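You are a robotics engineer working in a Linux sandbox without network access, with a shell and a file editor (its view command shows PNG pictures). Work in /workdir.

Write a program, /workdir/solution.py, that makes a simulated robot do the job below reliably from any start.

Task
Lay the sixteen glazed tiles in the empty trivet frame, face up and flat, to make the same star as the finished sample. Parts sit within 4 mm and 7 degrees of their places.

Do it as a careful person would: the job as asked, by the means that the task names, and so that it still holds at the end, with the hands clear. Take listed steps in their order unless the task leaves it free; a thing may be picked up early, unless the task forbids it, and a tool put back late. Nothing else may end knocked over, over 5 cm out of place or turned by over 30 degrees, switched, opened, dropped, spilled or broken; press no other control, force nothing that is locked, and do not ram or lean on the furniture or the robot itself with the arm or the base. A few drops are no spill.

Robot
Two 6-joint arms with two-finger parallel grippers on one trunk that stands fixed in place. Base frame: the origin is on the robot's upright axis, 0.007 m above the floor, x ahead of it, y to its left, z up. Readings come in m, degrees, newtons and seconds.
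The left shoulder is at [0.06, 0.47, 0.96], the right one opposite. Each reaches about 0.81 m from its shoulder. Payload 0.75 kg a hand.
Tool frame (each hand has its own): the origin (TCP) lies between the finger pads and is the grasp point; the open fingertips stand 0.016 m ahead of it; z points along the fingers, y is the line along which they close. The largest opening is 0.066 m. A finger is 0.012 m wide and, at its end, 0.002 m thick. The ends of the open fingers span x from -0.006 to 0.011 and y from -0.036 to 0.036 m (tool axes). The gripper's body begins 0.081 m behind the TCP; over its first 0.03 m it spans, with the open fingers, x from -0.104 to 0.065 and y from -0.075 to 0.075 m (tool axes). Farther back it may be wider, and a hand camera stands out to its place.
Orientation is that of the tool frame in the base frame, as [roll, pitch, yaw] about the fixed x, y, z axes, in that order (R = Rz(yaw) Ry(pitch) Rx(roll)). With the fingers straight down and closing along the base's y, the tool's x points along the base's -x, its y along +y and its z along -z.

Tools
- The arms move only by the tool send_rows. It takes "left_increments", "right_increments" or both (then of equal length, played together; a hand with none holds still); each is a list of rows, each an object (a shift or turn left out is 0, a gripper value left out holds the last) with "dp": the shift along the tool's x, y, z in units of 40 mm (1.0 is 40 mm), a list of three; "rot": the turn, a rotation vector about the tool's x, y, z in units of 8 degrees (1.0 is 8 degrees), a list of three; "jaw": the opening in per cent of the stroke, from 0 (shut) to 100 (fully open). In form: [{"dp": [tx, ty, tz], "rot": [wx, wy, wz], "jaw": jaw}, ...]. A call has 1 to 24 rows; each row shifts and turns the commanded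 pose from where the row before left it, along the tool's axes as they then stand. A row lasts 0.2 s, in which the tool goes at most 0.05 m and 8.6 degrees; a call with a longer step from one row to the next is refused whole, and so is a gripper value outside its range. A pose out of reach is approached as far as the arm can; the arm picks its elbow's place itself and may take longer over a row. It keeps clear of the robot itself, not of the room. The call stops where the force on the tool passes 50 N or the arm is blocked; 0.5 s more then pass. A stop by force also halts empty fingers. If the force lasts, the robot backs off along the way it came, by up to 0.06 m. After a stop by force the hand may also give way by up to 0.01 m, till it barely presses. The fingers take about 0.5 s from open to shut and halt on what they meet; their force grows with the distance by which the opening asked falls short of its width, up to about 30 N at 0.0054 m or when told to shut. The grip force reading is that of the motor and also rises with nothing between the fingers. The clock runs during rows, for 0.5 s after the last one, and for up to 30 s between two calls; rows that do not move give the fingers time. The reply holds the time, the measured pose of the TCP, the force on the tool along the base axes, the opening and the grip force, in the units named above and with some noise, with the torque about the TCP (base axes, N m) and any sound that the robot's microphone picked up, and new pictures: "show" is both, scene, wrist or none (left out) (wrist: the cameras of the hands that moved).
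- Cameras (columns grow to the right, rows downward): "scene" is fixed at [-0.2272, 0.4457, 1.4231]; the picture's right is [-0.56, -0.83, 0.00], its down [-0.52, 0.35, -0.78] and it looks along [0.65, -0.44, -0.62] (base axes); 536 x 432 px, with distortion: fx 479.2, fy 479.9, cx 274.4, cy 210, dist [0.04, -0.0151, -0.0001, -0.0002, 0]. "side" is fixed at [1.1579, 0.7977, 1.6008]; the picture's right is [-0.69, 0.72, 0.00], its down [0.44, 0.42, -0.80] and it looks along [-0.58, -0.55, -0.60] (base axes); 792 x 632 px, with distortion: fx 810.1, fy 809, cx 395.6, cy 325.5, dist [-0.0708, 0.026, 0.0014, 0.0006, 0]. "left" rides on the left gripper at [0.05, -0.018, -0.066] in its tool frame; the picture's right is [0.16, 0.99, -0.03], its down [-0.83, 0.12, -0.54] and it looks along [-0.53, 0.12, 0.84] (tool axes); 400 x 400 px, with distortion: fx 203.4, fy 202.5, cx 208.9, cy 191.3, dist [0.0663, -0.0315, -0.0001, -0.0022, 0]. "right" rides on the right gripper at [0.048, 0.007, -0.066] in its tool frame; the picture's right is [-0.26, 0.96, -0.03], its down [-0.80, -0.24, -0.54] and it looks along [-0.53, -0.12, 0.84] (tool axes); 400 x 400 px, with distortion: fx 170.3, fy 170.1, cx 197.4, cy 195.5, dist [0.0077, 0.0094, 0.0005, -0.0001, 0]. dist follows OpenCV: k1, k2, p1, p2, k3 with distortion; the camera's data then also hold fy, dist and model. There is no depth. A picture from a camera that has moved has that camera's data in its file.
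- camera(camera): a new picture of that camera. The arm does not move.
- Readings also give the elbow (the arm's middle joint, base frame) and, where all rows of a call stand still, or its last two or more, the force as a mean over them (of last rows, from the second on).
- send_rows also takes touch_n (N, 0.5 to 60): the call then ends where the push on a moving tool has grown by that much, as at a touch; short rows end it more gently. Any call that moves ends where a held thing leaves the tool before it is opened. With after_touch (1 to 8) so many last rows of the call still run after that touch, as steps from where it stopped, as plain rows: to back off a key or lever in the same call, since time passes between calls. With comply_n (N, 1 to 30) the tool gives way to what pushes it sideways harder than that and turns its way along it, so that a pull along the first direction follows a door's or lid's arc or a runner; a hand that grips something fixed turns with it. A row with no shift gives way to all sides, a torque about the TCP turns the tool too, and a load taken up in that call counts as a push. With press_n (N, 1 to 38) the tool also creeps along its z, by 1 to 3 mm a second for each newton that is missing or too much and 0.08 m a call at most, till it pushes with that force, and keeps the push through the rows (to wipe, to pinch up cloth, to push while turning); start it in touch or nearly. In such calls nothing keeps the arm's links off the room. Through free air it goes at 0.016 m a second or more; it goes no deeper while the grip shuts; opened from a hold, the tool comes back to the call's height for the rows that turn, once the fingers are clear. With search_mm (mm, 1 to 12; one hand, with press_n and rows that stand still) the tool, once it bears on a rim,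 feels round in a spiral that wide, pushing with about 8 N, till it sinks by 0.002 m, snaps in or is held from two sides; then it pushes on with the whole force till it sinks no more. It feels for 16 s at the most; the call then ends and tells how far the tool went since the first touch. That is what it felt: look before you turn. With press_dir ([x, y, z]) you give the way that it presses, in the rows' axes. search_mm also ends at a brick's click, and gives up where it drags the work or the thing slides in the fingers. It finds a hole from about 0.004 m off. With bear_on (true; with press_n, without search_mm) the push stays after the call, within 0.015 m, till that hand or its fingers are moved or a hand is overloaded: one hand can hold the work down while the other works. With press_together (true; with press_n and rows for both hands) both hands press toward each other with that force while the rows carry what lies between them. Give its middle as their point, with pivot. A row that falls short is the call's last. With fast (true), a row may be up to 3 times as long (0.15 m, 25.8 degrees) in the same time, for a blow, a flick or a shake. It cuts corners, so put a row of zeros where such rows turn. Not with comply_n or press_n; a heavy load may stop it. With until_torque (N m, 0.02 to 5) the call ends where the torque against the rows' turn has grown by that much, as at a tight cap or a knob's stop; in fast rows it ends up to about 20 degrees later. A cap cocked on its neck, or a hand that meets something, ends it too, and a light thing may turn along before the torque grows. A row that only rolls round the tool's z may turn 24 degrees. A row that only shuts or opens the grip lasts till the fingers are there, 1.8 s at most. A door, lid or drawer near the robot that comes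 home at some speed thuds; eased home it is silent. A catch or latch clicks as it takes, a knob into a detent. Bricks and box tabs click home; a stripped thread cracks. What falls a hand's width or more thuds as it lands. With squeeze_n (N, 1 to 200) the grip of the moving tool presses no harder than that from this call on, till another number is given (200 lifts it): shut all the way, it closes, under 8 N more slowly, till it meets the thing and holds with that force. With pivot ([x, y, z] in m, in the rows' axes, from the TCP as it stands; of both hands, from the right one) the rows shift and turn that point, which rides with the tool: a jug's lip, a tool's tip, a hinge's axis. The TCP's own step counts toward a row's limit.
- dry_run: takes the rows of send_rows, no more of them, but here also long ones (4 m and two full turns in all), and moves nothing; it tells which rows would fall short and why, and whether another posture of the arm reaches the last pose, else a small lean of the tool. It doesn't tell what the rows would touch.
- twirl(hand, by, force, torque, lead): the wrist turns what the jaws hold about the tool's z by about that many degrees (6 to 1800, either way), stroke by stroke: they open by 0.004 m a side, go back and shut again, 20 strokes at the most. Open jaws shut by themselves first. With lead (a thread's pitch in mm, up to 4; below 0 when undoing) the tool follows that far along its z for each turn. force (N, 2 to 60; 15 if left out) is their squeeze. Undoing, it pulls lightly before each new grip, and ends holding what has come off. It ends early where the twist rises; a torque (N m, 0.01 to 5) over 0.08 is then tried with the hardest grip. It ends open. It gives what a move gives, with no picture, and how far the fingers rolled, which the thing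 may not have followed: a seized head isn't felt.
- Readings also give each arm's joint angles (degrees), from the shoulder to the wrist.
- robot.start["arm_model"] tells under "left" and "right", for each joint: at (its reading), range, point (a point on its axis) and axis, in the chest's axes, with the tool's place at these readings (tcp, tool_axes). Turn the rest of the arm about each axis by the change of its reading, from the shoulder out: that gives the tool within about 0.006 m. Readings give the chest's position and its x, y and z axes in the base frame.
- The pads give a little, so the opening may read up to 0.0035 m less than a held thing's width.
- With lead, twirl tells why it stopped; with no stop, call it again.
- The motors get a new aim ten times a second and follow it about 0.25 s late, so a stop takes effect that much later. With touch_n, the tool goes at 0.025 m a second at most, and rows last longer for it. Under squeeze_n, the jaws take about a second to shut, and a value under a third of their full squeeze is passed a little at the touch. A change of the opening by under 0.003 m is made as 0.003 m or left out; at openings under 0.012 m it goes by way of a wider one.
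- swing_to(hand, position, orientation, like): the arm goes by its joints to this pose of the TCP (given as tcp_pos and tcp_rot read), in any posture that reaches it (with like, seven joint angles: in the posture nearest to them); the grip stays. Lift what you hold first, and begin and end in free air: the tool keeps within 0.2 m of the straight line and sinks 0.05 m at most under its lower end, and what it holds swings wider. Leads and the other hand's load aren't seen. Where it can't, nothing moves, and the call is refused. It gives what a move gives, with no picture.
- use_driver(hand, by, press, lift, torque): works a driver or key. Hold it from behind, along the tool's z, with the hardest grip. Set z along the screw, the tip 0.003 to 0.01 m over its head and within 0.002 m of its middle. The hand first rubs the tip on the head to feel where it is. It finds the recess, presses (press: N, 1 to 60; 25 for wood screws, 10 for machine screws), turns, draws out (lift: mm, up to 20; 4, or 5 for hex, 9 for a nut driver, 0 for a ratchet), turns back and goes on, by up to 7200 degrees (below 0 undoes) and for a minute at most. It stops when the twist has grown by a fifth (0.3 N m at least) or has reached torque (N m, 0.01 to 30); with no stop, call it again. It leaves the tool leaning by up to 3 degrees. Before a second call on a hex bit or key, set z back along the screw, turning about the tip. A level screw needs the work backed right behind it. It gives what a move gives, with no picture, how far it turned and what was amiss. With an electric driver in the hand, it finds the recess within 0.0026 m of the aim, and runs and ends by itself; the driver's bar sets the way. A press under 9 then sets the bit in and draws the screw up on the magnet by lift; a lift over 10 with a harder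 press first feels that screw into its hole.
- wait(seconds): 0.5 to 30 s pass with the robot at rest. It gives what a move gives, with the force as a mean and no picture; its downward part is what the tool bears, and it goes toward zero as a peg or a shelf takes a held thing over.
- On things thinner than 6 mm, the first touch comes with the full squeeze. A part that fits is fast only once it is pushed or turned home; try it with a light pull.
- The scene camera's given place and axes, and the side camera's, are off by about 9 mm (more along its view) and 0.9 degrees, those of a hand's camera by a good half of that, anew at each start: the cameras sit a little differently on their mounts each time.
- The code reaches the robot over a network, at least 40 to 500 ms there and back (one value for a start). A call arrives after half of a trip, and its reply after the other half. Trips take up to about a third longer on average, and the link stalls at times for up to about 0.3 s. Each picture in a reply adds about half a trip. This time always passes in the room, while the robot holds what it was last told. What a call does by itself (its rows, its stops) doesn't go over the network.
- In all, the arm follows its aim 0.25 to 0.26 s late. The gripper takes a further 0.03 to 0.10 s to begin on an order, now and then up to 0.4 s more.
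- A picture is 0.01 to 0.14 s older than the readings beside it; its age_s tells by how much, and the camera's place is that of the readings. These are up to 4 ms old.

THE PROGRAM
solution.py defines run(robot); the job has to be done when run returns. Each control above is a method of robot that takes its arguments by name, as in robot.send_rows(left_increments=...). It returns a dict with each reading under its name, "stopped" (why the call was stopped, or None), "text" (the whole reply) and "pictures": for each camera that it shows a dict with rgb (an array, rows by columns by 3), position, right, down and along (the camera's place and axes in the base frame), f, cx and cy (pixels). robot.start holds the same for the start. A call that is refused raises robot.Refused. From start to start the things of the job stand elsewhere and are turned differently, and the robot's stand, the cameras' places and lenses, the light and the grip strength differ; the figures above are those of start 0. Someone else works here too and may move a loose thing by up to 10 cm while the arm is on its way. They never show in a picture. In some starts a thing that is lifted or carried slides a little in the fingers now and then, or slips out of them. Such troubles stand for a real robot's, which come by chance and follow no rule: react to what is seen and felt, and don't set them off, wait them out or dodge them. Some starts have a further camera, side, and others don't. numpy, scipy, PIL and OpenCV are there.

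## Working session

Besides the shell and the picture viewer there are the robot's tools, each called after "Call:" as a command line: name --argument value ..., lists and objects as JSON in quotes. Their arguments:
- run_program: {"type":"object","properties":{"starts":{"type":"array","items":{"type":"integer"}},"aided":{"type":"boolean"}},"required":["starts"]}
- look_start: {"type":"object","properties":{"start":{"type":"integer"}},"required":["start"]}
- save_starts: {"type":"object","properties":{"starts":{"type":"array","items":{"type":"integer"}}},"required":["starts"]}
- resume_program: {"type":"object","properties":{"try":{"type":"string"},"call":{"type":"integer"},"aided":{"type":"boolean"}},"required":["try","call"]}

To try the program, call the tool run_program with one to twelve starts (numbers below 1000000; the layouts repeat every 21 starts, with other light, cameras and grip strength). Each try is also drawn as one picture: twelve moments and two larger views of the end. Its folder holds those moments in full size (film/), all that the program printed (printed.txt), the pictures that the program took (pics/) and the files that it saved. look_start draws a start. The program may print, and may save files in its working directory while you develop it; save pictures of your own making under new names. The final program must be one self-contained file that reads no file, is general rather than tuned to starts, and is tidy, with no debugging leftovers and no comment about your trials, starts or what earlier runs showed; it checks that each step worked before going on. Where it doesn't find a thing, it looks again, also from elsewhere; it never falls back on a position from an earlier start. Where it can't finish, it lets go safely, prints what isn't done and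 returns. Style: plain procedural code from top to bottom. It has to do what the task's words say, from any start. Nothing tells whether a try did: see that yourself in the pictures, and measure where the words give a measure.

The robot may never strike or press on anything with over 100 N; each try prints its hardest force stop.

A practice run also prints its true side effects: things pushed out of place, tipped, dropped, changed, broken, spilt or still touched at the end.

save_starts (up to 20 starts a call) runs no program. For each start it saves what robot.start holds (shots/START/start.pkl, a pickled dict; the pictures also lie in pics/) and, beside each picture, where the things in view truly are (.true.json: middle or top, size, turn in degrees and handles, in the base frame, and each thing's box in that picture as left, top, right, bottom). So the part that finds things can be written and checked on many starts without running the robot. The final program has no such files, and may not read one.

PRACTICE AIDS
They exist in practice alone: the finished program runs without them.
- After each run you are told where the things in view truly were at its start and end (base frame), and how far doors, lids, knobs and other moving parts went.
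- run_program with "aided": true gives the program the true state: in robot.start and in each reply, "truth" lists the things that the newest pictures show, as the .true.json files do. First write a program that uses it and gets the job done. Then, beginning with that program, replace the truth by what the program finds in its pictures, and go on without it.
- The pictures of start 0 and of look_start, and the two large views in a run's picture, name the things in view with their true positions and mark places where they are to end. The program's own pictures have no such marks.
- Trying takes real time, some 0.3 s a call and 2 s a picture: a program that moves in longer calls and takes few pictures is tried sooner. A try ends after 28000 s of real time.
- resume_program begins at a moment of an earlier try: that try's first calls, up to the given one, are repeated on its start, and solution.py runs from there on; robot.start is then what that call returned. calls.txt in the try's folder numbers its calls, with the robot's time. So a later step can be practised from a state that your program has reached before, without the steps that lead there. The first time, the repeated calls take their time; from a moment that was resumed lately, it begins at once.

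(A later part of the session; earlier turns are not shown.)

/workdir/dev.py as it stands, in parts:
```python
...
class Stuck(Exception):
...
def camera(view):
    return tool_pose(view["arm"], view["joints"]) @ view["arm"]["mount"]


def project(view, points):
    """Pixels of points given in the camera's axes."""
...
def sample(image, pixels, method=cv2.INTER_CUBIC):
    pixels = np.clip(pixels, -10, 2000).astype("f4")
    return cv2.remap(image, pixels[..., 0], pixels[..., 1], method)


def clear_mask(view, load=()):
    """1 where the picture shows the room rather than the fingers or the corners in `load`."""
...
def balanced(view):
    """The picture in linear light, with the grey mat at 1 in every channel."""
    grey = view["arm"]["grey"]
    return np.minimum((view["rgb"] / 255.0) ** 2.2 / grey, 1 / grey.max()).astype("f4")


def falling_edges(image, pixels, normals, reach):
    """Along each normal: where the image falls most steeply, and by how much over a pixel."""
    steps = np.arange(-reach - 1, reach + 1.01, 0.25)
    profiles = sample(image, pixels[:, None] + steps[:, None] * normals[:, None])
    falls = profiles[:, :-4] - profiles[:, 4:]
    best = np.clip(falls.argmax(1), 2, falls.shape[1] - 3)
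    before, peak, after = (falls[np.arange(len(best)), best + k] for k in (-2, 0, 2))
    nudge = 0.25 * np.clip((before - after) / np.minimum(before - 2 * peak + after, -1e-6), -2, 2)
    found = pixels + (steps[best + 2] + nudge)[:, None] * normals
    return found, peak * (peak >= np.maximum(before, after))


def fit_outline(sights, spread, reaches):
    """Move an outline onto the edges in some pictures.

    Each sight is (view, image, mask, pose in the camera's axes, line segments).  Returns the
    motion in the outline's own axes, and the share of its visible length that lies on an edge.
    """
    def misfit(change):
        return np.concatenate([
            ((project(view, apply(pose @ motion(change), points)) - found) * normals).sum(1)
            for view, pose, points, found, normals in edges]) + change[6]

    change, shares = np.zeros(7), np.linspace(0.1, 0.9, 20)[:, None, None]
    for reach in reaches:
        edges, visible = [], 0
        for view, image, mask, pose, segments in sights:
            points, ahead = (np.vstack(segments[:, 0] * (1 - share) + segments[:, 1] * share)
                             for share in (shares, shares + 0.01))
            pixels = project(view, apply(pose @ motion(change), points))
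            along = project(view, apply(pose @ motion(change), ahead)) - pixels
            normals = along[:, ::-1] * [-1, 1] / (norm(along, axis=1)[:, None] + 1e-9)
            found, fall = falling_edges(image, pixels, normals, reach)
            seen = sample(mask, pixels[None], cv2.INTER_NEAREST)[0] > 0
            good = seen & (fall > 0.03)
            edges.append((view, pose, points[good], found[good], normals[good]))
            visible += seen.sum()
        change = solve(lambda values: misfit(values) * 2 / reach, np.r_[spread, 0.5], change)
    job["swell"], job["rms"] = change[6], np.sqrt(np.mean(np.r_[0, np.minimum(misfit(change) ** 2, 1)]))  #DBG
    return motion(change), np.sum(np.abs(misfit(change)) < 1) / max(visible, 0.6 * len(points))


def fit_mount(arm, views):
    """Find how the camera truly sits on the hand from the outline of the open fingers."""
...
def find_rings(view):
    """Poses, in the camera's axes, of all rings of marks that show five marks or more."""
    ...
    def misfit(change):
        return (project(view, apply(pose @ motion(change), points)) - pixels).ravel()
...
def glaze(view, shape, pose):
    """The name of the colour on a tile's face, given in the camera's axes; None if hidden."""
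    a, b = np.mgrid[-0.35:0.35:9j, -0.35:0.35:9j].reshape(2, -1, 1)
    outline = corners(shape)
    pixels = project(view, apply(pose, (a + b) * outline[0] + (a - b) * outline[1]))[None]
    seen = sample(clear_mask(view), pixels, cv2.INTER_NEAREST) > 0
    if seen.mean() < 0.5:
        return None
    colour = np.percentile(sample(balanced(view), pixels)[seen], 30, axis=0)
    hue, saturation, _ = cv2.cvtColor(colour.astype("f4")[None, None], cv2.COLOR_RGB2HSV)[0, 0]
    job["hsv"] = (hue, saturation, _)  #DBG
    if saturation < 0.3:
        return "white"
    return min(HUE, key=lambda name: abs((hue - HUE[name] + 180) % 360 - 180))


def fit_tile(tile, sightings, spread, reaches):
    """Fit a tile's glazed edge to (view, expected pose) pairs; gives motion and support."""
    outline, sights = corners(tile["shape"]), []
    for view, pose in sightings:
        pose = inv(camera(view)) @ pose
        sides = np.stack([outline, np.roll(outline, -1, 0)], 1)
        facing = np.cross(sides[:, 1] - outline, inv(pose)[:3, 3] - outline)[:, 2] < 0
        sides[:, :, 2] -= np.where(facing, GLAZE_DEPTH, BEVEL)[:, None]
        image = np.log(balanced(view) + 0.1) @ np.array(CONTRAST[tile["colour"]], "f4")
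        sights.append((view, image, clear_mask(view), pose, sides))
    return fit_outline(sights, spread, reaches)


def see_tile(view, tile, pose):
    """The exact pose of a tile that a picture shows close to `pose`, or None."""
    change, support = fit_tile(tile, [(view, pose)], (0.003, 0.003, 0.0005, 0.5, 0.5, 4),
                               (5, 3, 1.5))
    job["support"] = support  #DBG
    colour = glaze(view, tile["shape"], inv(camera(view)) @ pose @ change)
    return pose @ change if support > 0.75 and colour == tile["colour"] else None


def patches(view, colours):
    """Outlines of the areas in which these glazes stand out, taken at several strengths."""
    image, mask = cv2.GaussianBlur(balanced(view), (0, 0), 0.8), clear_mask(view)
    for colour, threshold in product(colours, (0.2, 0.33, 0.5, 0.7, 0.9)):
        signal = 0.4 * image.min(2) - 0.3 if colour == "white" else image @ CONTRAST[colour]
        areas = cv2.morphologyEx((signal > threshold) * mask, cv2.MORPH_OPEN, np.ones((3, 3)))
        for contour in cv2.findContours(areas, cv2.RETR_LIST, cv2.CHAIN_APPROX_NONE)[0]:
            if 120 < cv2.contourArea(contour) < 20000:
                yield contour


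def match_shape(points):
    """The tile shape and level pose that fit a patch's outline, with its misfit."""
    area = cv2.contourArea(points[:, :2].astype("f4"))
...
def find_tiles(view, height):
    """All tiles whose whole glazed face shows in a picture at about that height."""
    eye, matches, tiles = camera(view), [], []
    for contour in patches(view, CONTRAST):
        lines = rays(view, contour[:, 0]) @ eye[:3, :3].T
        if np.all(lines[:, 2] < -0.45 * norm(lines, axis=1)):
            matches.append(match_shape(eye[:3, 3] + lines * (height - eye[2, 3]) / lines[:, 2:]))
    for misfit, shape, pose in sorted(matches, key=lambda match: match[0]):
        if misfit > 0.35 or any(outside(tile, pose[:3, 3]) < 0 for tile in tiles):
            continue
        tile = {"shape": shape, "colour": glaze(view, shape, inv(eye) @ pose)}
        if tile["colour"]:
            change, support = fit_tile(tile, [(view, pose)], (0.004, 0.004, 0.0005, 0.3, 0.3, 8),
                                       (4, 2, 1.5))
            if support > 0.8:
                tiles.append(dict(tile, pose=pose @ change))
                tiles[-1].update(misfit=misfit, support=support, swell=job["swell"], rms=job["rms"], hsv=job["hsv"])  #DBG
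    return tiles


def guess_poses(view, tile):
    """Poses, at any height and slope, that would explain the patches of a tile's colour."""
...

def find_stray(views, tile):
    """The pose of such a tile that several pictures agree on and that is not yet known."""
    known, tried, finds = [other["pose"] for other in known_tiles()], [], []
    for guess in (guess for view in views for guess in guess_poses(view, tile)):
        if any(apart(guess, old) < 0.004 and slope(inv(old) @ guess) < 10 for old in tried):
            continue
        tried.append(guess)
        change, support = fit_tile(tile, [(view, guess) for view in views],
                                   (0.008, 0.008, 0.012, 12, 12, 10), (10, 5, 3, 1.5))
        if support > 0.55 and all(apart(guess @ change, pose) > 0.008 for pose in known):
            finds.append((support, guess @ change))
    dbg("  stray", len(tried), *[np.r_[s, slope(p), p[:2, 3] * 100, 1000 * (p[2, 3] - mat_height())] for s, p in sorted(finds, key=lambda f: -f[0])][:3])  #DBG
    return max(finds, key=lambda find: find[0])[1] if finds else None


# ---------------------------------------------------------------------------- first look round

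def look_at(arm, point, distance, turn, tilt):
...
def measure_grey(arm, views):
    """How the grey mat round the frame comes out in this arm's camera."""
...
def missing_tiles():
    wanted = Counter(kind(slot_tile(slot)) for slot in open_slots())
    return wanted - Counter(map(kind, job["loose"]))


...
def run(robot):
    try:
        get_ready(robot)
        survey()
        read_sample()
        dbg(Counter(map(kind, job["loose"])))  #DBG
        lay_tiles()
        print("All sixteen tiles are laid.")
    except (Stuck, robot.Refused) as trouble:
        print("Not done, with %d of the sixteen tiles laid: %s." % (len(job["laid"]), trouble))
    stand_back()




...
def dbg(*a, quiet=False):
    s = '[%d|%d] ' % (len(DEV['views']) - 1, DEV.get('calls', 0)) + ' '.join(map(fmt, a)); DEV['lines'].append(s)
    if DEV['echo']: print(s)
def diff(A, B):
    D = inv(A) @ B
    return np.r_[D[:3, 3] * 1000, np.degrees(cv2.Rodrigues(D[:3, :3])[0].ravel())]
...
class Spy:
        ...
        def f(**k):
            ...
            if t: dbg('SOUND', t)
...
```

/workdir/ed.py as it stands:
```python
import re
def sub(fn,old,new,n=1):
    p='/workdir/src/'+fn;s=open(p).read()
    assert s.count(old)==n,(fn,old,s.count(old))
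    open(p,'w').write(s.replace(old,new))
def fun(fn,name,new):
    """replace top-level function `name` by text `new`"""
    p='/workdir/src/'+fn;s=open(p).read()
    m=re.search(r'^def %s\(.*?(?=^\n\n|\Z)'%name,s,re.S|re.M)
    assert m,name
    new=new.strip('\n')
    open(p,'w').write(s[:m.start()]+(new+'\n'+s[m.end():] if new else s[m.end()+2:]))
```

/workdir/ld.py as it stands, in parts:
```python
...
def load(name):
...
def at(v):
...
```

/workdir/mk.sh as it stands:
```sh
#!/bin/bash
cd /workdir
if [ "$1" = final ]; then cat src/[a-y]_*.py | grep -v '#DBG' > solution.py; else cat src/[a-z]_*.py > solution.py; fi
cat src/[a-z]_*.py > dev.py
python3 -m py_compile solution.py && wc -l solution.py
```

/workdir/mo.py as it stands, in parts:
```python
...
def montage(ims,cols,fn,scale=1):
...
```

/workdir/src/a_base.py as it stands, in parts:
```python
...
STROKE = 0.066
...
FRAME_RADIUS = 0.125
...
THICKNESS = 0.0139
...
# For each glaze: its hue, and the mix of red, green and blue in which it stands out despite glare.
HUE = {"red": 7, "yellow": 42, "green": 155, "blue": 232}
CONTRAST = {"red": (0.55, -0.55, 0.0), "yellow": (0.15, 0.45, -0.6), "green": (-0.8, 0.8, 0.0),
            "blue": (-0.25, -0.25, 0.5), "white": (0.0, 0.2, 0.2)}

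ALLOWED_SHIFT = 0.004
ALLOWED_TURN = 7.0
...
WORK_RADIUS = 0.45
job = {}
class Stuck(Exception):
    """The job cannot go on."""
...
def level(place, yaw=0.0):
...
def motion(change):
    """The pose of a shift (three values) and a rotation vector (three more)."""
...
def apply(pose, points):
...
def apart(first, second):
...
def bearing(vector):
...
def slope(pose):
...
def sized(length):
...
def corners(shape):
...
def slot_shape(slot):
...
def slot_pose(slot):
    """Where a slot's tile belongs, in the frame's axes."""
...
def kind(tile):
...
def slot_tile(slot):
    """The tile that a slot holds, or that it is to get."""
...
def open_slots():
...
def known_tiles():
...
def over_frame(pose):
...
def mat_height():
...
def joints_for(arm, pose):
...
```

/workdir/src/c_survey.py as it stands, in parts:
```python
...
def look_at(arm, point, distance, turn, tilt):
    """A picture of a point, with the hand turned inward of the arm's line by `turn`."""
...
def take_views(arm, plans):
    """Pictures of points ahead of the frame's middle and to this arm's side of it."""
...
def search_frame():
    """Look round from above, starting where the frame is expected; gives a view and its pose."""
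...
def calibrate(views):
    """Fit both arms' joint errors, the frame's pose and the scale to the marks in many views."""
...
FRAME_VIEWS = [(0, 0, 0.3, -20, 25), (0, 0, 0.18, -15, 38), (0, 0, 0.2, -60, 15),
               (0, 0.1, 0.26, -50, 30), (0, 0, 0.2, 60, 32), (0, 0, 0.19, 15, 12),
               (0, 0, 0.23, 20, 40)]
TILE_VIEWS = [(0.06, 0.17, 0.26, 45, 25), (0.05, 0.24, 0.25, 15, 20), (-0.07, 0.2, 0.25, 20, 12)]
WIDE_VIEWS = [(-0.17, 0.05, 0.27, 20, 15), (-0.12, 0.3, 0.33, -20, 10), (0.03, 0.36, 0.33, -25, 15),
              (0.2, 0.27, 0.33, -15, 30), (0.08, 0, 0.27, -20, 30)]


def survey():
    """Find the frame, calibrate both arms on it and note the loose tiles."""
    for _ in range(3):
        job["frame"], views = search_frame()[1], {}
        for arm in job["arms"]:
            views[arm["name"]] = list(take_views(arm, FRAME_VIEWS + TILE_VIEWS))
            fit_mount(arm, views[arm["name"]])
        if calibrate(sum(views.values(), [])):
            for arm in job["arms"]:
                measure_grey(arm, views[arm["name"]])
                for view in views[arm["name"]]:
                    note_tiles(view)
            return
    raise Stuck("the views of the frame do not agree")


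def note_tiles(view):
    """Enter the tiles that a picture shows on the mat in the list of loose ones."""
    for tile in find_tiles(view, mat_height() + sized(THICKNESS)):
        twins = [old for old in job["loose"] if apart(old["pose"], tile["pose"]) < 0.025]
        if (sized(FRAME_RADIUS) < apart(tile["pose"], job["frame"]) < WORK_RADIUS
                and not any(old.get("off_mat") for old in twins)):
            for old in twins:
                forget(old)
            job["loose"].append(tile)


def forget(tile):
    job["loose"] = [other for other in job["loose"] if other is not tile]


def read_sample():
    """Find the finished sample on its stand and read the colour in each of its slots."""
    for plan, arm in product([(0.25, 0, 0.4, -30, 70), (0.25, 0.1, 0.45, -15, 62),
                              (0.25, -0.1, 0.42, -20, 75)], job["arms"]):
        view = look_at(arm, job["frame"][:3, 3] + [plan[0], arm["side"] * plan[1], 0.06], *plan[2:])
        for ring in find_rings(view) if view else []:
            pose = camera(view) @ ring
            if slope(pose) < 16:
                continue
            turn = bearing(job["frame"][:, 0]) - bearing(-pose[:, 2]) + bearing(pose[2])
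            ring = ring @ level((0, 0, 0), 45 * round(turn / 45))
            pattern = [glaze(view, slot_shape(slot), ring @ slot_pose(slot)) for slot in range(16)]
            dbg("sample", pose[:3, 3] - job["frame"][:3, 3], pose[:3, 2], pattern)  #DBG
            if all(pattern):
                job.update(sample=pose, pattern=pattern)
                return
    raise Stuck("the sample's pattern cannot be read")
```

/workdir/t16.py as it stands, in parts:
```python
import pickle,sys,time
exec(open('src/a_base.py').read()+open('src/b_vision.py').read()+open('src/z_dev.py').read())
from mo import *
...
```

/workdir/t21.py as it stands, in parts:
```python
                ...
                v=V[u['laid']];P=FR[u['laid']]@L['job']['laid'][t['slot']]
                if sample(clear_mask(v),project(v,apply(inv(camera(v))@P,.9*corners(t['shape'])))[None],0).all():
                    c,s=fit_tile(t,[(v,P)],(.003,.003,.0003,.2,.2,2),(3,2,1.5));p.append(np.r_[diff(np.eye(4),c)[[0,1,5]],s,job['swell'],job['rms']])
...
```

View /workdir/v/z.png

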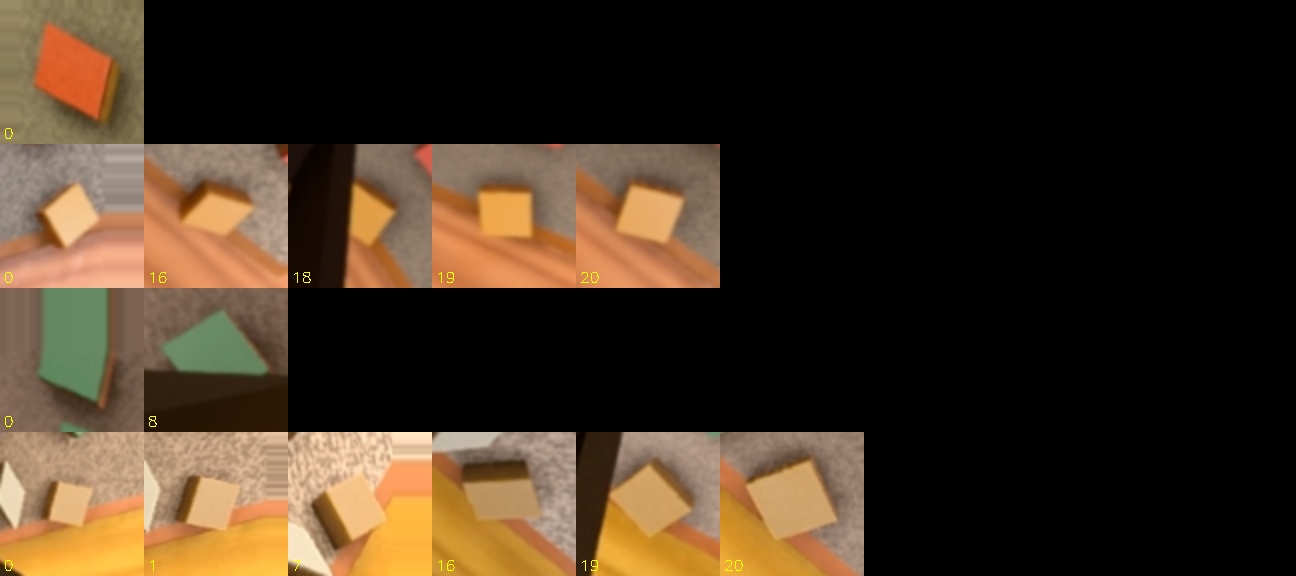

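```bash
cd /workdir && cat > e.py <<'E'
from ed import *
sub('a_base.py','''HUE = {"red": 7, "yellow": 42, "green": 155, "blue": 232}''','''HUE = {"red": 0, "yellow": 34, "green": 158, "blue": 235}''')
sub('b_vision.py','''    if saturation < 0.3:
''','''    if saturation < 0.35 + 0.07 * np.cos(np.radians(hue - 205)):
''')
sub('b_vision.py','''    falls = profiles[:, :-4] - profiles[:, 4:]
''','''    falls = np.atleast_3d(profiles[:, :-4] - profiles[:, 4:]).max(2)
''')
sub('b_vision.py','''        image = np.log(balanced(view) + 0.1) @ np.array(CONTRAST[tile["colour"]], "f4")
        sights.append((view, image, clear_mask(view), pose, sides))
''','''        sights.append((view, contrasts(view, tile["colour"]), clear_mask(view), pose, sides))
''')
sub('b_vision.py','''def fit_tile(''','''def contrasts(view, colour):
    """The picture in the mixes that bring out a glaze; against wood, warm ones need brightness."""
    mixes = [CONTRAST[colour]] + [CONTRAST["white"]] * (colour in WARM)
    return np.log(balanced(view) + 0.1) @ np.array(mixes, "f4").T


def fit_tile(''')
sub('a_base.py','ALLOWED_SHIFT =','WARM = ("red", "yellow")\n\nALLOWED_SHIFT =')
sub('a_base.py','0.2)}\n\nWARM','0.2)}\nWARM')
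E
python3 e.py; ./mk.sh; cat > t41.py <<'E'
from ld import *
import dev
R={}
for r in sorted(glob.glob('runs/019*'))+['runs/015_start7','runs/017_start11','runs/018_start4','runs/018_start15','runs/018_start5']:
    L=load(r[5:]);at(L['views'][21]);rng=np.random.default_rng(0)
    for a in job['arms']:
        a.setdefault('base_error',np.eye(4));measure_grey(a,[v for v in L['views'][1:21] if v['arm']['name']==a['name']])
    for i,v in enumerate(L['views'][:140]):
        if i>21: at(v)
        for t in known_tiles():
            if t['colour'] not in ('red','yellow'): continue
            P=inv(camera(v))@t['pose'];u=project(v,apply(P,corners('square')*1.1))
            if P[2,3]<0 or norm(P[:3,3])>.33 or u.min()<4 or u.max()>395 or sample(clear_mask(v),u[None],cv2.INTER_NEAREST).min()==0 or v['tag'] in('insert','move_tile'): continue
            g=t['pose']@level([*rng.normal(size=2)*.001,0],rng.normal()*1.5);o=[]
            for W in ((),('red','yellow')):
                dev.WARM=W;c,s=fit_tile(t,[(v,g)],(0.003, 0.003, 0.0005, 0.5, 0.5, 4),(5,3,1.5));d=diff(t['pose'],g@c)
                toward=(inv(t['pose'])@camera(v))[:2,3];toward/=norm(toward)
                o+=[s,job['rms'],job['swell'],norm(d[:2]),d[:2]@toward,abs(d[5])]
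            R.setdefault((t['colour'],'laid' if over_frame(t['pose']) else 'loose'),[]).append(o)
for k,o in R.items():
    o=np.array(o);print(k,len(o),'\n mean',o.mean(0),'\n p3',np.percentile(o,3,axis=0),'\n p97',np.percentile(o,97,axis=0))
E
OMP_NUM_THREADS=1 python3 t41.py
```

```text
1625 solution.py
('red', 'loose') 146 
 mean [ 0.98  0.25  0.48  0.7  -0.03  0.32  0.95  0.38  0.12  0.94 -0.46  0.43] 
 p3 [ 0.85  0.14  0.04  0.01 -1.7   0.    0.85  0.19 -0.5   0.13 -1.71  0.02] 
 p97 [1.   0.48 1.01 1.91 1.15 1.14 1.   0.54 0.66 1.92 0.84 1.27]
('yellow', 'loose') 134 
 mean [ 0.87  0.31  0.93  1.11 -0.28  0.53  0.91  0.38  0.18  1.18 -0.55  0.59] 
 p3 [ 0.54  0.13 -0.24  0.02 -2.97  0.02  0.66  0.13 -0.45  0.14 -3.37  0.02] 
 p97 [1.   0.6  1.47 3.43 1.71 1.69 1.   0.6  1.15 3.58 1.52 1.81]
('red', 'laid') 52 
 mean [ 0.98  0.24  0.49  0.67 -0.12  0.39  0.94  0.36 -0.37  0.79 -0.14  0.46] 
 p3 [ 0.84  0.14  0.03  0.09 -1.41  0.01  0.81  0.18 -0.98  0.2  -1.52  0.04] 
 p97 [1.   0.47 0.93 1.83 0.98 1.53 1.   0.54 0.29 2.05 0.93 1.31]
('yellow', 'laid') 44 
 mean [ 0.96  0.25  0.67  0.57 -0.02  0.22  0.99  0.24 -0.22  0.62  0.1   0.22] 
 p3 [ 0.84  0.18 -0.19  0.15 -0.88  0.03  0.93  0.13 -0.43  0.12 -0.77  0.02] 
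 p97 [1.   0.47 1.18 1.22 0.54 0.53 1.   0.42 0.1  1.1  0.9  0.62]
```

```bash
cd /workdir && python3 - <<'E'
s=open('t41.py').read()
s=s.replace("if t['colour'] not in ('red','yellow')","if t['colour']!='yellow'").replace("for W in ((),('red','yellow')):","for W in MX:").replace("dev.WARM=W;","dev.contrasts=lambda v,c:np.log(balanced(v)+.1)@np.array(W,'f4').T;")
s=s.replace("R={}","R={};MX=[[(.15,.45,-.6)],[(0,.6,-.4)],[(0,.5,-.25)],[(-.2,.7,-.3)],[(.1,.3,-.1)],[(0,.35,0)],[(0,.5,-.25),(0,.05,.05)],[(-.3,.8,-.4)],[(.2,.3,-.25)]]")
s=s[:s.index("for k,o in")]+"""for k,o in R.items():
    o=np.array(o).reshape(len(o),-1,6);print(k,len(o))
    for j,m in enumerate(MX): print(' ',m,o[:,j].mean(0),np.percentile(o[:,j,0],[0,3,10]))
"""
open('t42.py','w').write(s)
E
OMP_NUM_THREADS=1 python3 t42.py
```

```text
('yellow', 'loose') 134
  [(0.15, 0.45, -0.6)] [ 0.88  0.31  0.93  1.2  -0.36  0.5 ] [0.46 0.54 0.68]
  [(0, 0.6, -0.4)] [ 0.98  0.24  0.51  1.06 -0.2   0.44] [0.45 0.87 0.94]
  [(0, 0.5, -0.25)] [ 0.98  0.21  0.26  1.04 -0.25  0.43] [0.44 0.86 0.97]
  [(-0.2, 0.7, -0.3)] [ 0.98  0.22  0.27  1.03 -0.24  0.43] [0.44 0.9  0.97]
  [(0.1, 0.3, -0.1)] [ 0.99  0.19  0.09  1.05 -0.38  0.42] [0.44 0.91 0.97]
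  [(0, 0.35, 0)] [ 0.98  0.19 -0.02  1.06 -0.48  0.42] [0.44 0.82 0.96]
  [(0, 0.5, -0.25), (0, 0.05, 0.05)] [ 0.99  0.21  0.25  1.04 -0.25  0.44] [0.44 0.86 0.97]
  [(-0.3, 0.8, -0.4)] [ 0.96  0.3   0.48  1.08 -0.21  0.44] [0.42 0.79 0.88]
  [(0.2, 0.3, -0.25)] [ 0.98  0.21  0.39  1.04 -0.19  0.44] [0.45 0.81 0.96]
('yellow', 'laid') 44
  [(0.15, 0.45, -0.6)] [ 0.96  0.25  0.67  0.57 -0.02  0.22] [0.81 0.84 0.89]
  [(0, 0.6, -0.4)] [ 0.98  0.22  0.34  0.56 -0.01  0.21] [0.68 0.84 0.99]
  [(0, 0.5, -0.25)] [1.   0.19 0.04 0.69 0.21 0.21] [0.95 0.97 0.98]
  [(-0.2, 0.7, -0.3)] [0.99 0.21 0.08 0.67 0.2  0.22] [0.74 0.85 0.98]
  [(0.1, 0.3, -0.1)] [ 1.    0.17 -0.11  0.69  0.16  0.21] [0.94 0.96 0.99]
  [(0, 0.35, 0)] [ 1.    0.16 -0.23  0.66  0.09  0.2 ] [0.91 0.96 0.99]
  [(0, 0.5, -0.25), (0, 0.05, 0.05)] [1.   0.19 0.03 0.7  0.22 0.23] [0.95 0.97 0.99]
  [(-0.3, 0.8, -0.4)] [ 0.97  0.23  0.34  0.55 -0.03  0.21] [0.6  0.72 0.89]
  [(0.2, 0.3, -0.25)] [0.99 0.21 0.19 0.62 0.13 0.22] [0.88 0.94 0.98]
```

```bash
cd /workdir && python3 - <<'E'
s=open('t42.py').read()
s=s.replace("!='yellow'","!=sys.argv[1]").replace("corners('square')","corners(t['shape'])")
import re
s=re.sub(r"MX=\[.*","MX=[[m] for m in eval(sys.argv[2])]",s).replace("[:140]):","[:140]):\n        if i%2 and sys.argv[1]!='red': continue")
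open('t42.py','w').write(s)
E
export OMP_NUM_THREADS=1; (python3 t42.py red '(.55,-.55,0),(.55,-.45,0),(.55,-.55,.1),(.6,-.7,.2),(.5,-.35,0)'; python3 t42.py green '(-.8,.8,0),(-.6,.7,0),(-.5,.5,.1),(-.4,.55,0)' ) > o1.txt & (python3 t42.py blue '(-.25,-.25,.5),(-.25,-.15,.5),(-.3,0,.4),(-.2,-.1,.45)';python3 t42.py white '(0,.2,.2),(-.1,.2,.3),(0,.4,0),(0,0,.4)') > o2.txt; wait; cat o1.txt o2.txt
```

```text
('red', 'loose') 146
  [(0.55, -0.55, 0)] [ 0.98  0.25  0.48  0.7  -0.03  0.3 ] [0.11 0.85 0.96]
  [(0.55, -0.45, 0)] [ 0.98  0.21  0.41  0.71 -0.01  0.27] [0.07 0.94 0.99]
  [(0.55, -0.55, 0.1)] [ 0.99  0.2   0.38  0.68 -0.    0.28] [0.12 0.95 1.  ]
  [(0.6, -0.7, 0.2)] [ 0.99  0.2   0.35  0.69 -0.05  0.28] [0.12 0.96 0.99]
  [(0.5, -0.35, 0)] [ 0.99  0.2   0.34  0.71 -0.01  0.28] [0.06 0.94 0.99]
('red', 'laid') 52
  [(0.55, -0.55, 0)] [ 0.98  0.24  0.49  0.68 -0.12  0.4 ] [0.75 0.84 0.96]
  [(0.55, -0.45, 0)] [ 0.99  0.2   0.33  0.64 -0.13  0.32] [0.89 0.91 0.97]
  [(0.55, -0.55, 0.1)] [ 0.99  0.21  0.33  0.64 -0.12  0.33] [0.86 0.91 0.97]
  [(0.6, -0.7, 0.2)] [ 0.99  0.21  0.35  0.64 -0.1   0.32] [0.75 0.83 0.97]
  [(0.5, -0.35, 0)] [ 0.99  0.19  0.2   0.63 -0.13  0.33] [0.88 0.94 0.97]
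('green', 'loose') 143
  [(-0.8, 0.8, 0)] [ 0.97  0.22  0.08  0.6  -0.01  0.31] [0.26 0.52 1.  ]
  [(-0.6, 0.7, 0)] [ 0.97  0.21 -0.02  0.59 -0.06  0.29] [0.23 0.45 1.  ]
  [(-0.5, 0.5, 0.1)] [ 0.97  0.21 -0.09  0.6  -0.11  0.31] [0.17 0.44 0.99]
  [(-0.4, 0.55, 0)] [ 0.96  0.21 -0.11  0.63 -0.13  0.31] [0.16 0.41 0.98]
('green', 'laid') 39
  [(-0.8, 0.8, 0)] [ 0.99  0.19 -0.01  0.58  0.06  0.24] [0.59 0.94 1.  ]
  [(-0.6, 0.7, 0)] [ 0.99  0.18 -0.14  0.59  0.02  0.23] [0.59 0.93 1.  ]
  [(-0.5, 0.5, 0.1)] [ 0.99  0.17 -0.25  0.61 -0.02  0.21] [0.57 0.99 1.  ]
  [(-0.4, 0.55, 0)] [ 0.99  0.18 -0.25  0.63 -0.03  0.2 ] [0.59 0.99 1.  ]
('blue', 'loose') 215
  [(-0.25, -0.25, 0.5)] [ 0.96  0.22  0.19  0.75 -0.04  0.43] [0.12 0.35 0.97]
  [(-0.25, -0.15, 0.5)] [ 0.95  0.26  0.04  0.8  -0.13  0.42] [0.14 0.38 0.92]
  [(-0.3, 0, 0.4)] [ 0.95  0.27 -0.03  0.81 -0.17  0.41] [0.14 0.34 0.91]
  [(-0.2, -0.1, 0.45)] [ 0.94  0.3  -0.04  0.84 -0.19  0.4 ] [0.12 0.37 0.89]
('blue', 'laid') 20
  [(-0.25, -0.25, 0.5)] [ 0.99  0.19  0.06  0.41 -0.05  0.26] [0.86 0.91 0.98]
  [(-0.25, -0.15, 0.5)] [ 0.99  0.2  -0.18  0.43 -0.07  0.28] [0.86 0.92 0.97]
  [(-0.3, 0, 0.4)] [ 0.99  0.2  -0.24  0.44 -0.08  0.29] [0.84 0.91 0.97]
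  [(-0.2, -0.1, 0.45)] [ 0.99  0.2  -0.27  0.44 -0.08  0.3 ] [0.85 0.91 0.96]
('white', 'loose') 190
  [(0, 0.2, 0.2)] [0.99 0.16 0.32 0.47 0.05 0.2 ] [0.59 0.96 0.99]
  [(-0.1, 0.2, 0.3)] [0.99 0.16 0.34 0.47 0.05 0.2 ] [0.56 0.97 0.99]
  [(0, 0.4, 0)] [0.99 0.16 0.28 0.49 0.02 0.19] [0.59 0.96 0.99]
  [(0, 0, 0.4)] [0.99 0.16 0.35 0.47 0.06 0.21] [0.56 0.96 1.  ]
('white', 'laid') 12
  [(0, 0.2, 0.2)] [ 1.    0.15 -0.04  0.3   0.04  0.19] [1. 1. 1.]
  [(-0.1, 0.2, 0.3)] [ 1.    0.15 -0.05  0.31  0.01  0.18] [1. 1. 1.]
  [(0, 0.4, 0)] [ 1.    0.15 -0.02  0.28  0.08  0.18] [1. 1. 1.]
  [(0, 0, 0.4)] [ 1.    0.15 -0.06  0.32 -0.01  0.2 ] [1. 1. 1.]
```

```bash
cd /workdir && cp dev.py dev_old.py && cat > e.py <<'E'
from ed import *
sub('a_base.py','WARM = ("red", "yellow")\n','')
sub('a_base.py','"red": (0.55, -0.55, 0.0), "yellow": (0.15, 0.45, -0.6)','"red": (0.55, -0.5, 0.07), "yellow": (0.05, 0.4, -0.18)')
fun('b_vision.py','contrasts','''
def contrasted(view, colour):
    return np.log(balanced(view) + 0.1) @ np.array(CONTRAST[colour], "f4")
''')
sub('b_vision.py','contrasts(view','contrasted(view')
fun('b_vision.py','patches','''
def patches(view, colours):
    """Compact outlines of the areas in which these glazes stand out, taken at many strengths."""
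    mask = clear_mask(view)
    for colour in colours:
        image = cv2.GaussianBlur(contrasted(view, colour), (0, 0), 0.8)
        for threshold in np.geomspace(0.08, 1.0, 14):
            areas = cv2.morphologyEx((image > threshold) * mask, cv2.MORPH_OPEN, np.ones((3, 3)))
            for contour in cv2.findContours(areas, cv2.RETR_LIST, cv2.CHAIN_APPROX_NONE)[0]:
                area = -cv2.contourArea(contour, oriented=True)
                if 100 < area < 20000 and area > 0.85 * cv2.contourArea(cv2.convexHull(contour)):
                    yield contour
''')
E
python3 e.py; ./mk.sh; cat > t43.py <<'E'
from ld import *
import dev,dev_old
dev_old.job=job;dev_old.WARM=()
for r in sorted(glob.glob('runs/019*'))[int(sys.argv[1])::2]:
    L=load(r[5:]);tr=L['start']['truth'];tr=tr['things'] if isinstance(tr,dict) else tr
    d=job['frame'][:2,3]-np.array(tr[0]['centre'][:2])
    for M in (dev_old,dev):
        N=Counter();bad=[];t0=time.time()
        for i,v in enumerate(L['views'][:21]):
            for t in M.find_tiles(v,mat_height()+sized(THICKNESS)):
                E=[norm(np.array(x['centre'][:2])+d-t['pose'][:2,3]) for x in tr[1:]];k=int(np.argmin(E))
                if E[k]<.02 and tr[1+k]['name'].split()[:2]==[t['colour'],t['shape']]: N[k]+=1
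                elif kind(t)==('diamond','white') and E[k]>.02: N[15]+=1
                else: bad.append((i,kind(t),(t['pose']-job['frame'])[:2,3].round(2).tolist(),round(t['support'],2)))
        print(r[14:],[N[k] for k in range(16)],sum(N.values()),bad,'%.1fs'%(time.time()-t0))
E
export OMP_NUM_THREADS=1; python3 t43.py 0 > o1.txt & python3 t43.py 1 > o2.txt; wait; cat o1.txt o2.txt
```

```text
1624 solution.py
105 [9, 7, 10, 11, 11, 8, 6, 5, 9, 11, 7, 10, 6, 11, 12, 7] 140 [] 5.8s
105 [9, 8, 10, 12, 11, 8, 6, 5, 9, 11, 7, 10, 6, 11, 12, 7] 142 [] 7.2s
107 [10, 2, 8, 7, 6, 11, 6, 4, 11, 9, 5, 5, 11, 7, 6, 12] 120 [] 4.6s
107 [10, 1, 8, 9, 6, 11, 6, 5, 11, 9, 6, 5, 11, 7, 6, 12] 123 [] 5.3s
111 [10, 8, 6, 10, 4, 6, 6, 3, 13, 3, 10, 12, 4, 10, 6, 11] 122 [] 3.6s
111 [9, 8, 6, 10, 4, 6, 6, 3, 13, 3, 11, 12, 4, 10, 6, 11] 122 [] 4.6s
114 [5, 3, 4, 7, 6, 1, 8, 3, 7, 3, 4, 12, 2, 8, 6, 6] 85 [] 3.6s
114 [5, 3, 4, 8, 5, 1, 8, 3, 7, 3, 4, 12, 2, 8, 6, 7] 86 [] 4.3s
119 [12, 2, 5, 6, 9, 8, 6, 3, 10, 7, 5, 12, 4, 9, 10, 2] 110 [(1, ('diamond', 'white'), [0.07, -0.32], np.float64(0.91))] 3.4s
119 [12, 2, 5, 6, 9, 8, 6, 3, 10, 7, 5, 12, 5, 9, 10, 2] 111 [] 4.2s
123 [0, 6, 10, 2, 7, 8, 3, 2, 7, 8, 2, 9, 6, 6, 7, 11] 94 [] 4.8s
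123 [0, 6, 10, 9, 7, 8, 3, 4, 7, 8, 2, 9, 6, 6, 7, 11] 103 [] 5.0s
106 [14, 7, 4, 2, 9, 8, 8, 8, 12, 3, 6, 11, 10, 8, 3, 10] 123 [] 5.1s
106 [14, 9, 4, 2, 9, 8, 9, 11, 12, 3, 6, 11, 10, 8, 3, 10] 129 [] 5.4s
108 [2, 9, 6, 5, 6, 7, 8, 7, 11, 6, 7, 9, 5, 6, 11, 5] 110 [] 3.9s
108 [2, 9, 6, 5, 6, 7, 8, 9, 11, 5, 7, 9, 5, 6, 11, 5] 111 [] 4.4s
113 [6, 3, 6, 5, 12, 3, 6, 5, 9, 8, 6, 10, 5, 4, 2, 5] 95 [] 3.3s
113 [6, 3, 6, 6, 12, 3, 7, 5, 9, 8, 6, 10, 5, 4, 2, 5] 97 [] 4.3s
115 [9, 5, 11, 0, 3, 8, 1, 4, 12, 6, 6, 11, 1, 7, 11, 5] 100 [] 4.5s
115 [9, 5, 12, 4, 3, 8, 1, 4, 12, 6, 6, 11, 1, 7, 11, 5] 105 [] 5.5s
121 [3, 6, 5, 5, 1, 11, 10, 4, 3, 7, 4, 9, 4, 10, 11, 8] 101 [] 3.5s
121 [3, 6, 5, 6, 1, 11, 10, 7, 3, 7, 4, 9, 4, 10, 11, 8] 105 [] 3.9s
125 [1, 4, 8, 3, 2, 3, 2, 0, 8, 2, 3, 7, 4, 3, 11, 7] 68 [(0, ('square', 'white'), [-0.11, -0.24], np.float64(1.0))] 2.8s
125 [1, 5, 8, 5, 2, 3, 2, 0, 8, 2, 3, 7, 4, 3, 11, 7] 71 [(0, ('square', 'white'), [-0.11, -0.24], np.float64(1.0)), (1, ('square', 'white'), [-0.11, -0.24], np.float64(0.99))] 3.2s
```

```bash
cd /workdir && cat > e.py <<'E'
from ed import *
sub('a_base.py','''HUE = {"red": 0, "yellow": 34, "green": 158, "blue": 235}''','''HUE = {"red": 3, "yellow": 33, "green": 152, "blue": 237}''')
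fun('b_vision.py','glaze','''
def tint(view, shape, pose):
    """The colour of a tile's face as a complex number on the colour wheel; None if hidden."""
    a, b = np.mgrid[-0.35:0.35:9j, -0.35:0.35:9j].reshape(2, -1, 1)
    face = (a + b) * corners(shape)[0] + (a - b) * corners(shape)[1]
    pixels = project(view, apply(inv(camera(view)) @ pose, face))[None]
    seen = sample(clear_mask(view), pixels, cv2.INTER_NEAREST) > 0
    if seen.mean() < 0.5:
        return None
    colour = np.percentile(sample(balanced(view), pixels)[seen], 30, axis=0)
    hue, saturation, _ = cv2.cvtColor(colour.astype("f4")[None, None], cv2.COLOR_RGB2HSV)[0, 0]
    return complex(saturation * np.exp(1j * np.radians(hue))) + MAT_TINT


def unlikeness(seen, colour):
    """How far a tint lies from those that a glaze takes on, with or without glare."""
    if colour == "white":
        return abs(seen) - 0.1
    turned = seen * np.exp(-1j * np.radians(HUE[colour]))
    return abs(turned - max(turned.real, 0.55))


def glaze(seen):
    return min(CONTRAST, key=lambda colour: unlikeness(seen, colour))


def shows_glaze(view, tile, pose):
    seen = tint(view, tile["shape"], pose)
    return seen is not None and unlikeness(seen, tile["colour"]) < 0.38
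''')
sub('a_base.py','''"white": (0.0, 0.2, 0.2)}
''','''"white": (0.0, 0.2, 0.2)}
MAT_TINT = 0.06 + 0.03j
''')
sub('b_vision.py','''    colour = glaze(view, tile["shape"], inv(camera(view)) @ pose @ change)
    return pose @ change if support > 0.75 and colour == tile["colour"] else None''','''    return pose @ change if support > 0.75 and shows_glaze(view, tile, pose @ change) else None''')
sub('b_vision.py','''        tile = {"shape": shape, "colour": glaze(view, shape, inv(eye) @ pose)}
        if tile["colour"]:
''','''        seen = tint(view, shape, pose)
        if seen is not None:
            tile = {"shape": shape, "colour": glaze(seen), "tints": [seen]}
''')
sub('b_vision.py',', hsv=job["hsv"])',')')
fun('b_vision.py','find_stray','''
def find_stray(views, tile):
    """The pose of such a tile that several pictures agree on and that is not yet known."""
    tried, finds = [], []
    for guess in (guess for view in views for guess in guess_poses(view, tile)):
        if any(apart(guess, old) < 0.004 and slope(inv(old) @ guess) < 10 for old in tried):
            continue
        tried.append(guess)
        change, support = fit_tile(tile, [(view, guess) for view in views],
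                                   (0.008, 0.008, 0.012, 12, 12, 10), (10, 5, 3, 1.5))
        pose = guess @ change
        if (support > 0.7 and all(apart(pose, other["pose"]) > 0.008 for other in known_tiles())
                and sum(shows_glaze(view, tile, pose) for view in views) >= 2):
            finds.append((support - slope(pose) / 900, pose))
    dbg("  stray", len(tried), *[np.r_[s, slope(p), p[:2, 3] * 100, 1000 * (p[2, 3] - mat_height())] for s, p in sorted(finds, key=lambda f: -f[0])][:2])  #DBG
    return max(finds, key=lambda find: find[0])[1] if finds else None
''')
sub('b_vision.py','''    return motion(change), np.sum(np.abs(misfit(change)) < 1) / max(visible, 0.6 * len(points))''',
'''    least = 0.6 * len(points) * min(len(sights), 3)
    return motion(change), np.sum(np.abs(misfit(change)) < 1) / max(visible, least)''')
fun('c_survey.py','survey','''
def survey():
    """Find the frame and calibrate both arms on it; gives the pictures taken for that."""
    for _ in range(3):
        view, job["frame"] = search_frame()
        views = {"left": [], "right": []}
        views[view["arm"]["name"]].append(view)
        for arm in job["arms"]:
            views[arm["name"]] += take_views(arm, FRAME_VIEWS + TILE_VIEWS)
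            fit_mount(arm, views[arm["name"]])
        if calibrate(views["left"] + views["right"]):
            for arm in job["arms"]:
                measure_grey(arm, views[arm["name"]])
            return views["left"] + views["right"]
    raise Stuck("the views of the frame do not agree")
''')
fun('c_survey.py','note_tiles','''
def note_tiles(view):
    """Enter the tiles that a picture shows on the mat in the list of loose ones."""
    for tile in find_tiles(view, mat_height() + sized(THICKNESS)):
        twins = [old for old in job["loose"] if apart(old["pose"], tile["pose"]) < 0.025]
        if (sized(FRAME_RADIUS) < apart(tile["pose"], job["frame"]) < WORK_RADIUS
                and not any(old.get("off_mat") for old in twins)):
            for old in twins:
                tile["tints"] += old["tints"]
                forget(old)
            job["loose"].append(dict(tile, colour=glaze(np.mean(tile["tints"]))))
    name_colours()


def name_colours():
    """Settle doubtful colours of loose tiles by what the open slots call for."""
    tiles, wanted = job["loose"], [slot_tile(slot) for slot in open_slots()]
    costs = np.ones((len(tiles), len(wanted)))
    for (row, tile), (column, want) in product(enumerate(tiles), enumerate(wanted)):
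        if tile["shape"] == want["shape"] and "tints" in tile:
            costs[row, column] = min(unlikeness(np.mean(tile["tints"]), want["colour"]), 1)
        elif kind(tile) == kind(want):
            costs[row, column] = 0
    for row, column in zip(*linear_sum_assignment(costs)):
        if costs[row, column] < 0.35:
            tiles[row]["colour"] = wanted[column]["colour"]
''')
fun('c_survey.py','read_sample','''
def read_sample():
    """Find the finished sample on its stand and read its colours till two readings agree."""
    readings = []
    for (aside, *stance), arm in product(SAMPLE_VIEWS, job["arms"][::-1]):
        view = look_at(arm, job["frame"][:3, 3] + [0.25, arm["side"] * aside, 0.06], *stance)
        for pose in [camera(view) @ ring for ring in find_rings(view)] if view else []:
            turn = bearing(job["frame"][:, 0]) - bearing(-pose[:, 2]) + bearing(pose[2])
            pose = pose @ level((0, 0, 0), 45 * round(turn / 45))
            if job["sample"] is not None:
                turn = bearing((inv(pose) @ job["sample"])[:, 0])
                pose = pose @ level((0, 0, 0), 45 * round(turn / 45))
            tints = [tint(view, slot_shape(slot), pose @ slot_pose(slot)) for slot in range(16)]
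            if slope(pose) < 16 or None in tints:
                continue
            job.update(sample=pose, pattern=[glaze(seen) for seen in tints])
            dbg("sample", pose[:3, 3] - job["frame"][:3, 3], pose[:3, 2], "".join(c[0] for c in job["pattern"]), max(unlikeness(t, glaze(t)) for t in tints))  #DBG
            if job["pattern"] in readings:
                return
            readings.append(job["pattern"])
    if not readings:
        raise Stuck("the sample's pattern cannot be read")
''')
sub('c_survey.py','''TILE_VIEWS = [(0.06, 0.17, 0.26, 45, 25), (0.05, 0.24, 0.25, 15, 20), (-0.07, 0.2, 0.25, 20, 12)]
''','''TILE_VIEWS = [(0.06, 0.17, 0.26, 45, 25), (0.05, 0.24, 0.25, 15, 20), (-0.07, 0.2, 0.25, 20, 12),
              (0.17, 0.21, 0.28, -20, 28)]
''')
sub('c_survey.py','''(0.08, 0, 0.27, -20, 30)]
''','''(0.08, 0, 0.27, -20, 30)]
SAMPLE_VIEWS = [(0, 0.4, -30, 70), (0.1, 0.45, -15, 62), (-0.1, 0.42, -20, 75)]
''')
sub('e_act.py','''        survey()
        read_sample()
''','''        views = survey()
        read_sample()
        for view in views:
            note_tiles(view)
''')
sub('e_act.py','''        dbg(Counter(map(kind, job["loose"])))  #DBG''','''        dbg("found", len(job["loose"]), missing_tiles())  #DBG''')
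E
python3 e.py; ./mk.sh; cat > t44.py <<'E'
from ld import *
import dev
ims=[]
for r in ('105','111','114','121','123','125'):
    L=load('019_start'+r);V={v['arm']['name']:v for v in L['views']};cur={}
    dev.travel=lambda a,p:cur.update(j=joints_for(a,p));dev.look=lambda a:dict(V[a['name']],joints=cur['j']);dev.read_opening=lambda a:STROKE
    for plans in (FRAME_VIEWS+TILE_VIEWS,TILE_VIEWS+WIDE_VIEWS+FRAME_VIEWS[:3]):
        x,y=np.mgrid[.36:-.3:-.01,.46:-.46:-.01];N=0*x
        for a in job['arms']:
            for v in take_views(a,plans):
                ok=1;m=clear_mask(v);C=camera(v)
                for dx,dy in ((.025,0),(-.025,0),(0,.025),(0,-.025)):
                    P=np.dstack([x+dx,y+dy,0*x])+job['frame'][:3,3];q=apply(inv(C),P);ok=ok*sample(m,project(v,q),cv2.INTER_NEAREST)*(q[...,2]>0)*(C[2,3]-P[...,2]>.45*norm(q,axis=2))*(norm(q,axis=2)<.48)
                N+=ok
        im=cv2.resize(np.dstack([np.where(N==0,200,N.clip(0,4)*60),N.clip(0,4)*60,N.clip(0,4)*60]).astype('u1'),None,fx=4,fy=4,interpolation=0)
        for t in job['loose']:
            p=(t['pose']-job['frame'])[:2,3];cv2.circle(im,(int((.46-p[1])*400),int((.36-p[0])*400)),4,(0,160,255),-1)
        ims.append(im)
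montage(ims,4,'v/z.png',1)
E
python3 t44.py
```

```text
1666 solution.py
```

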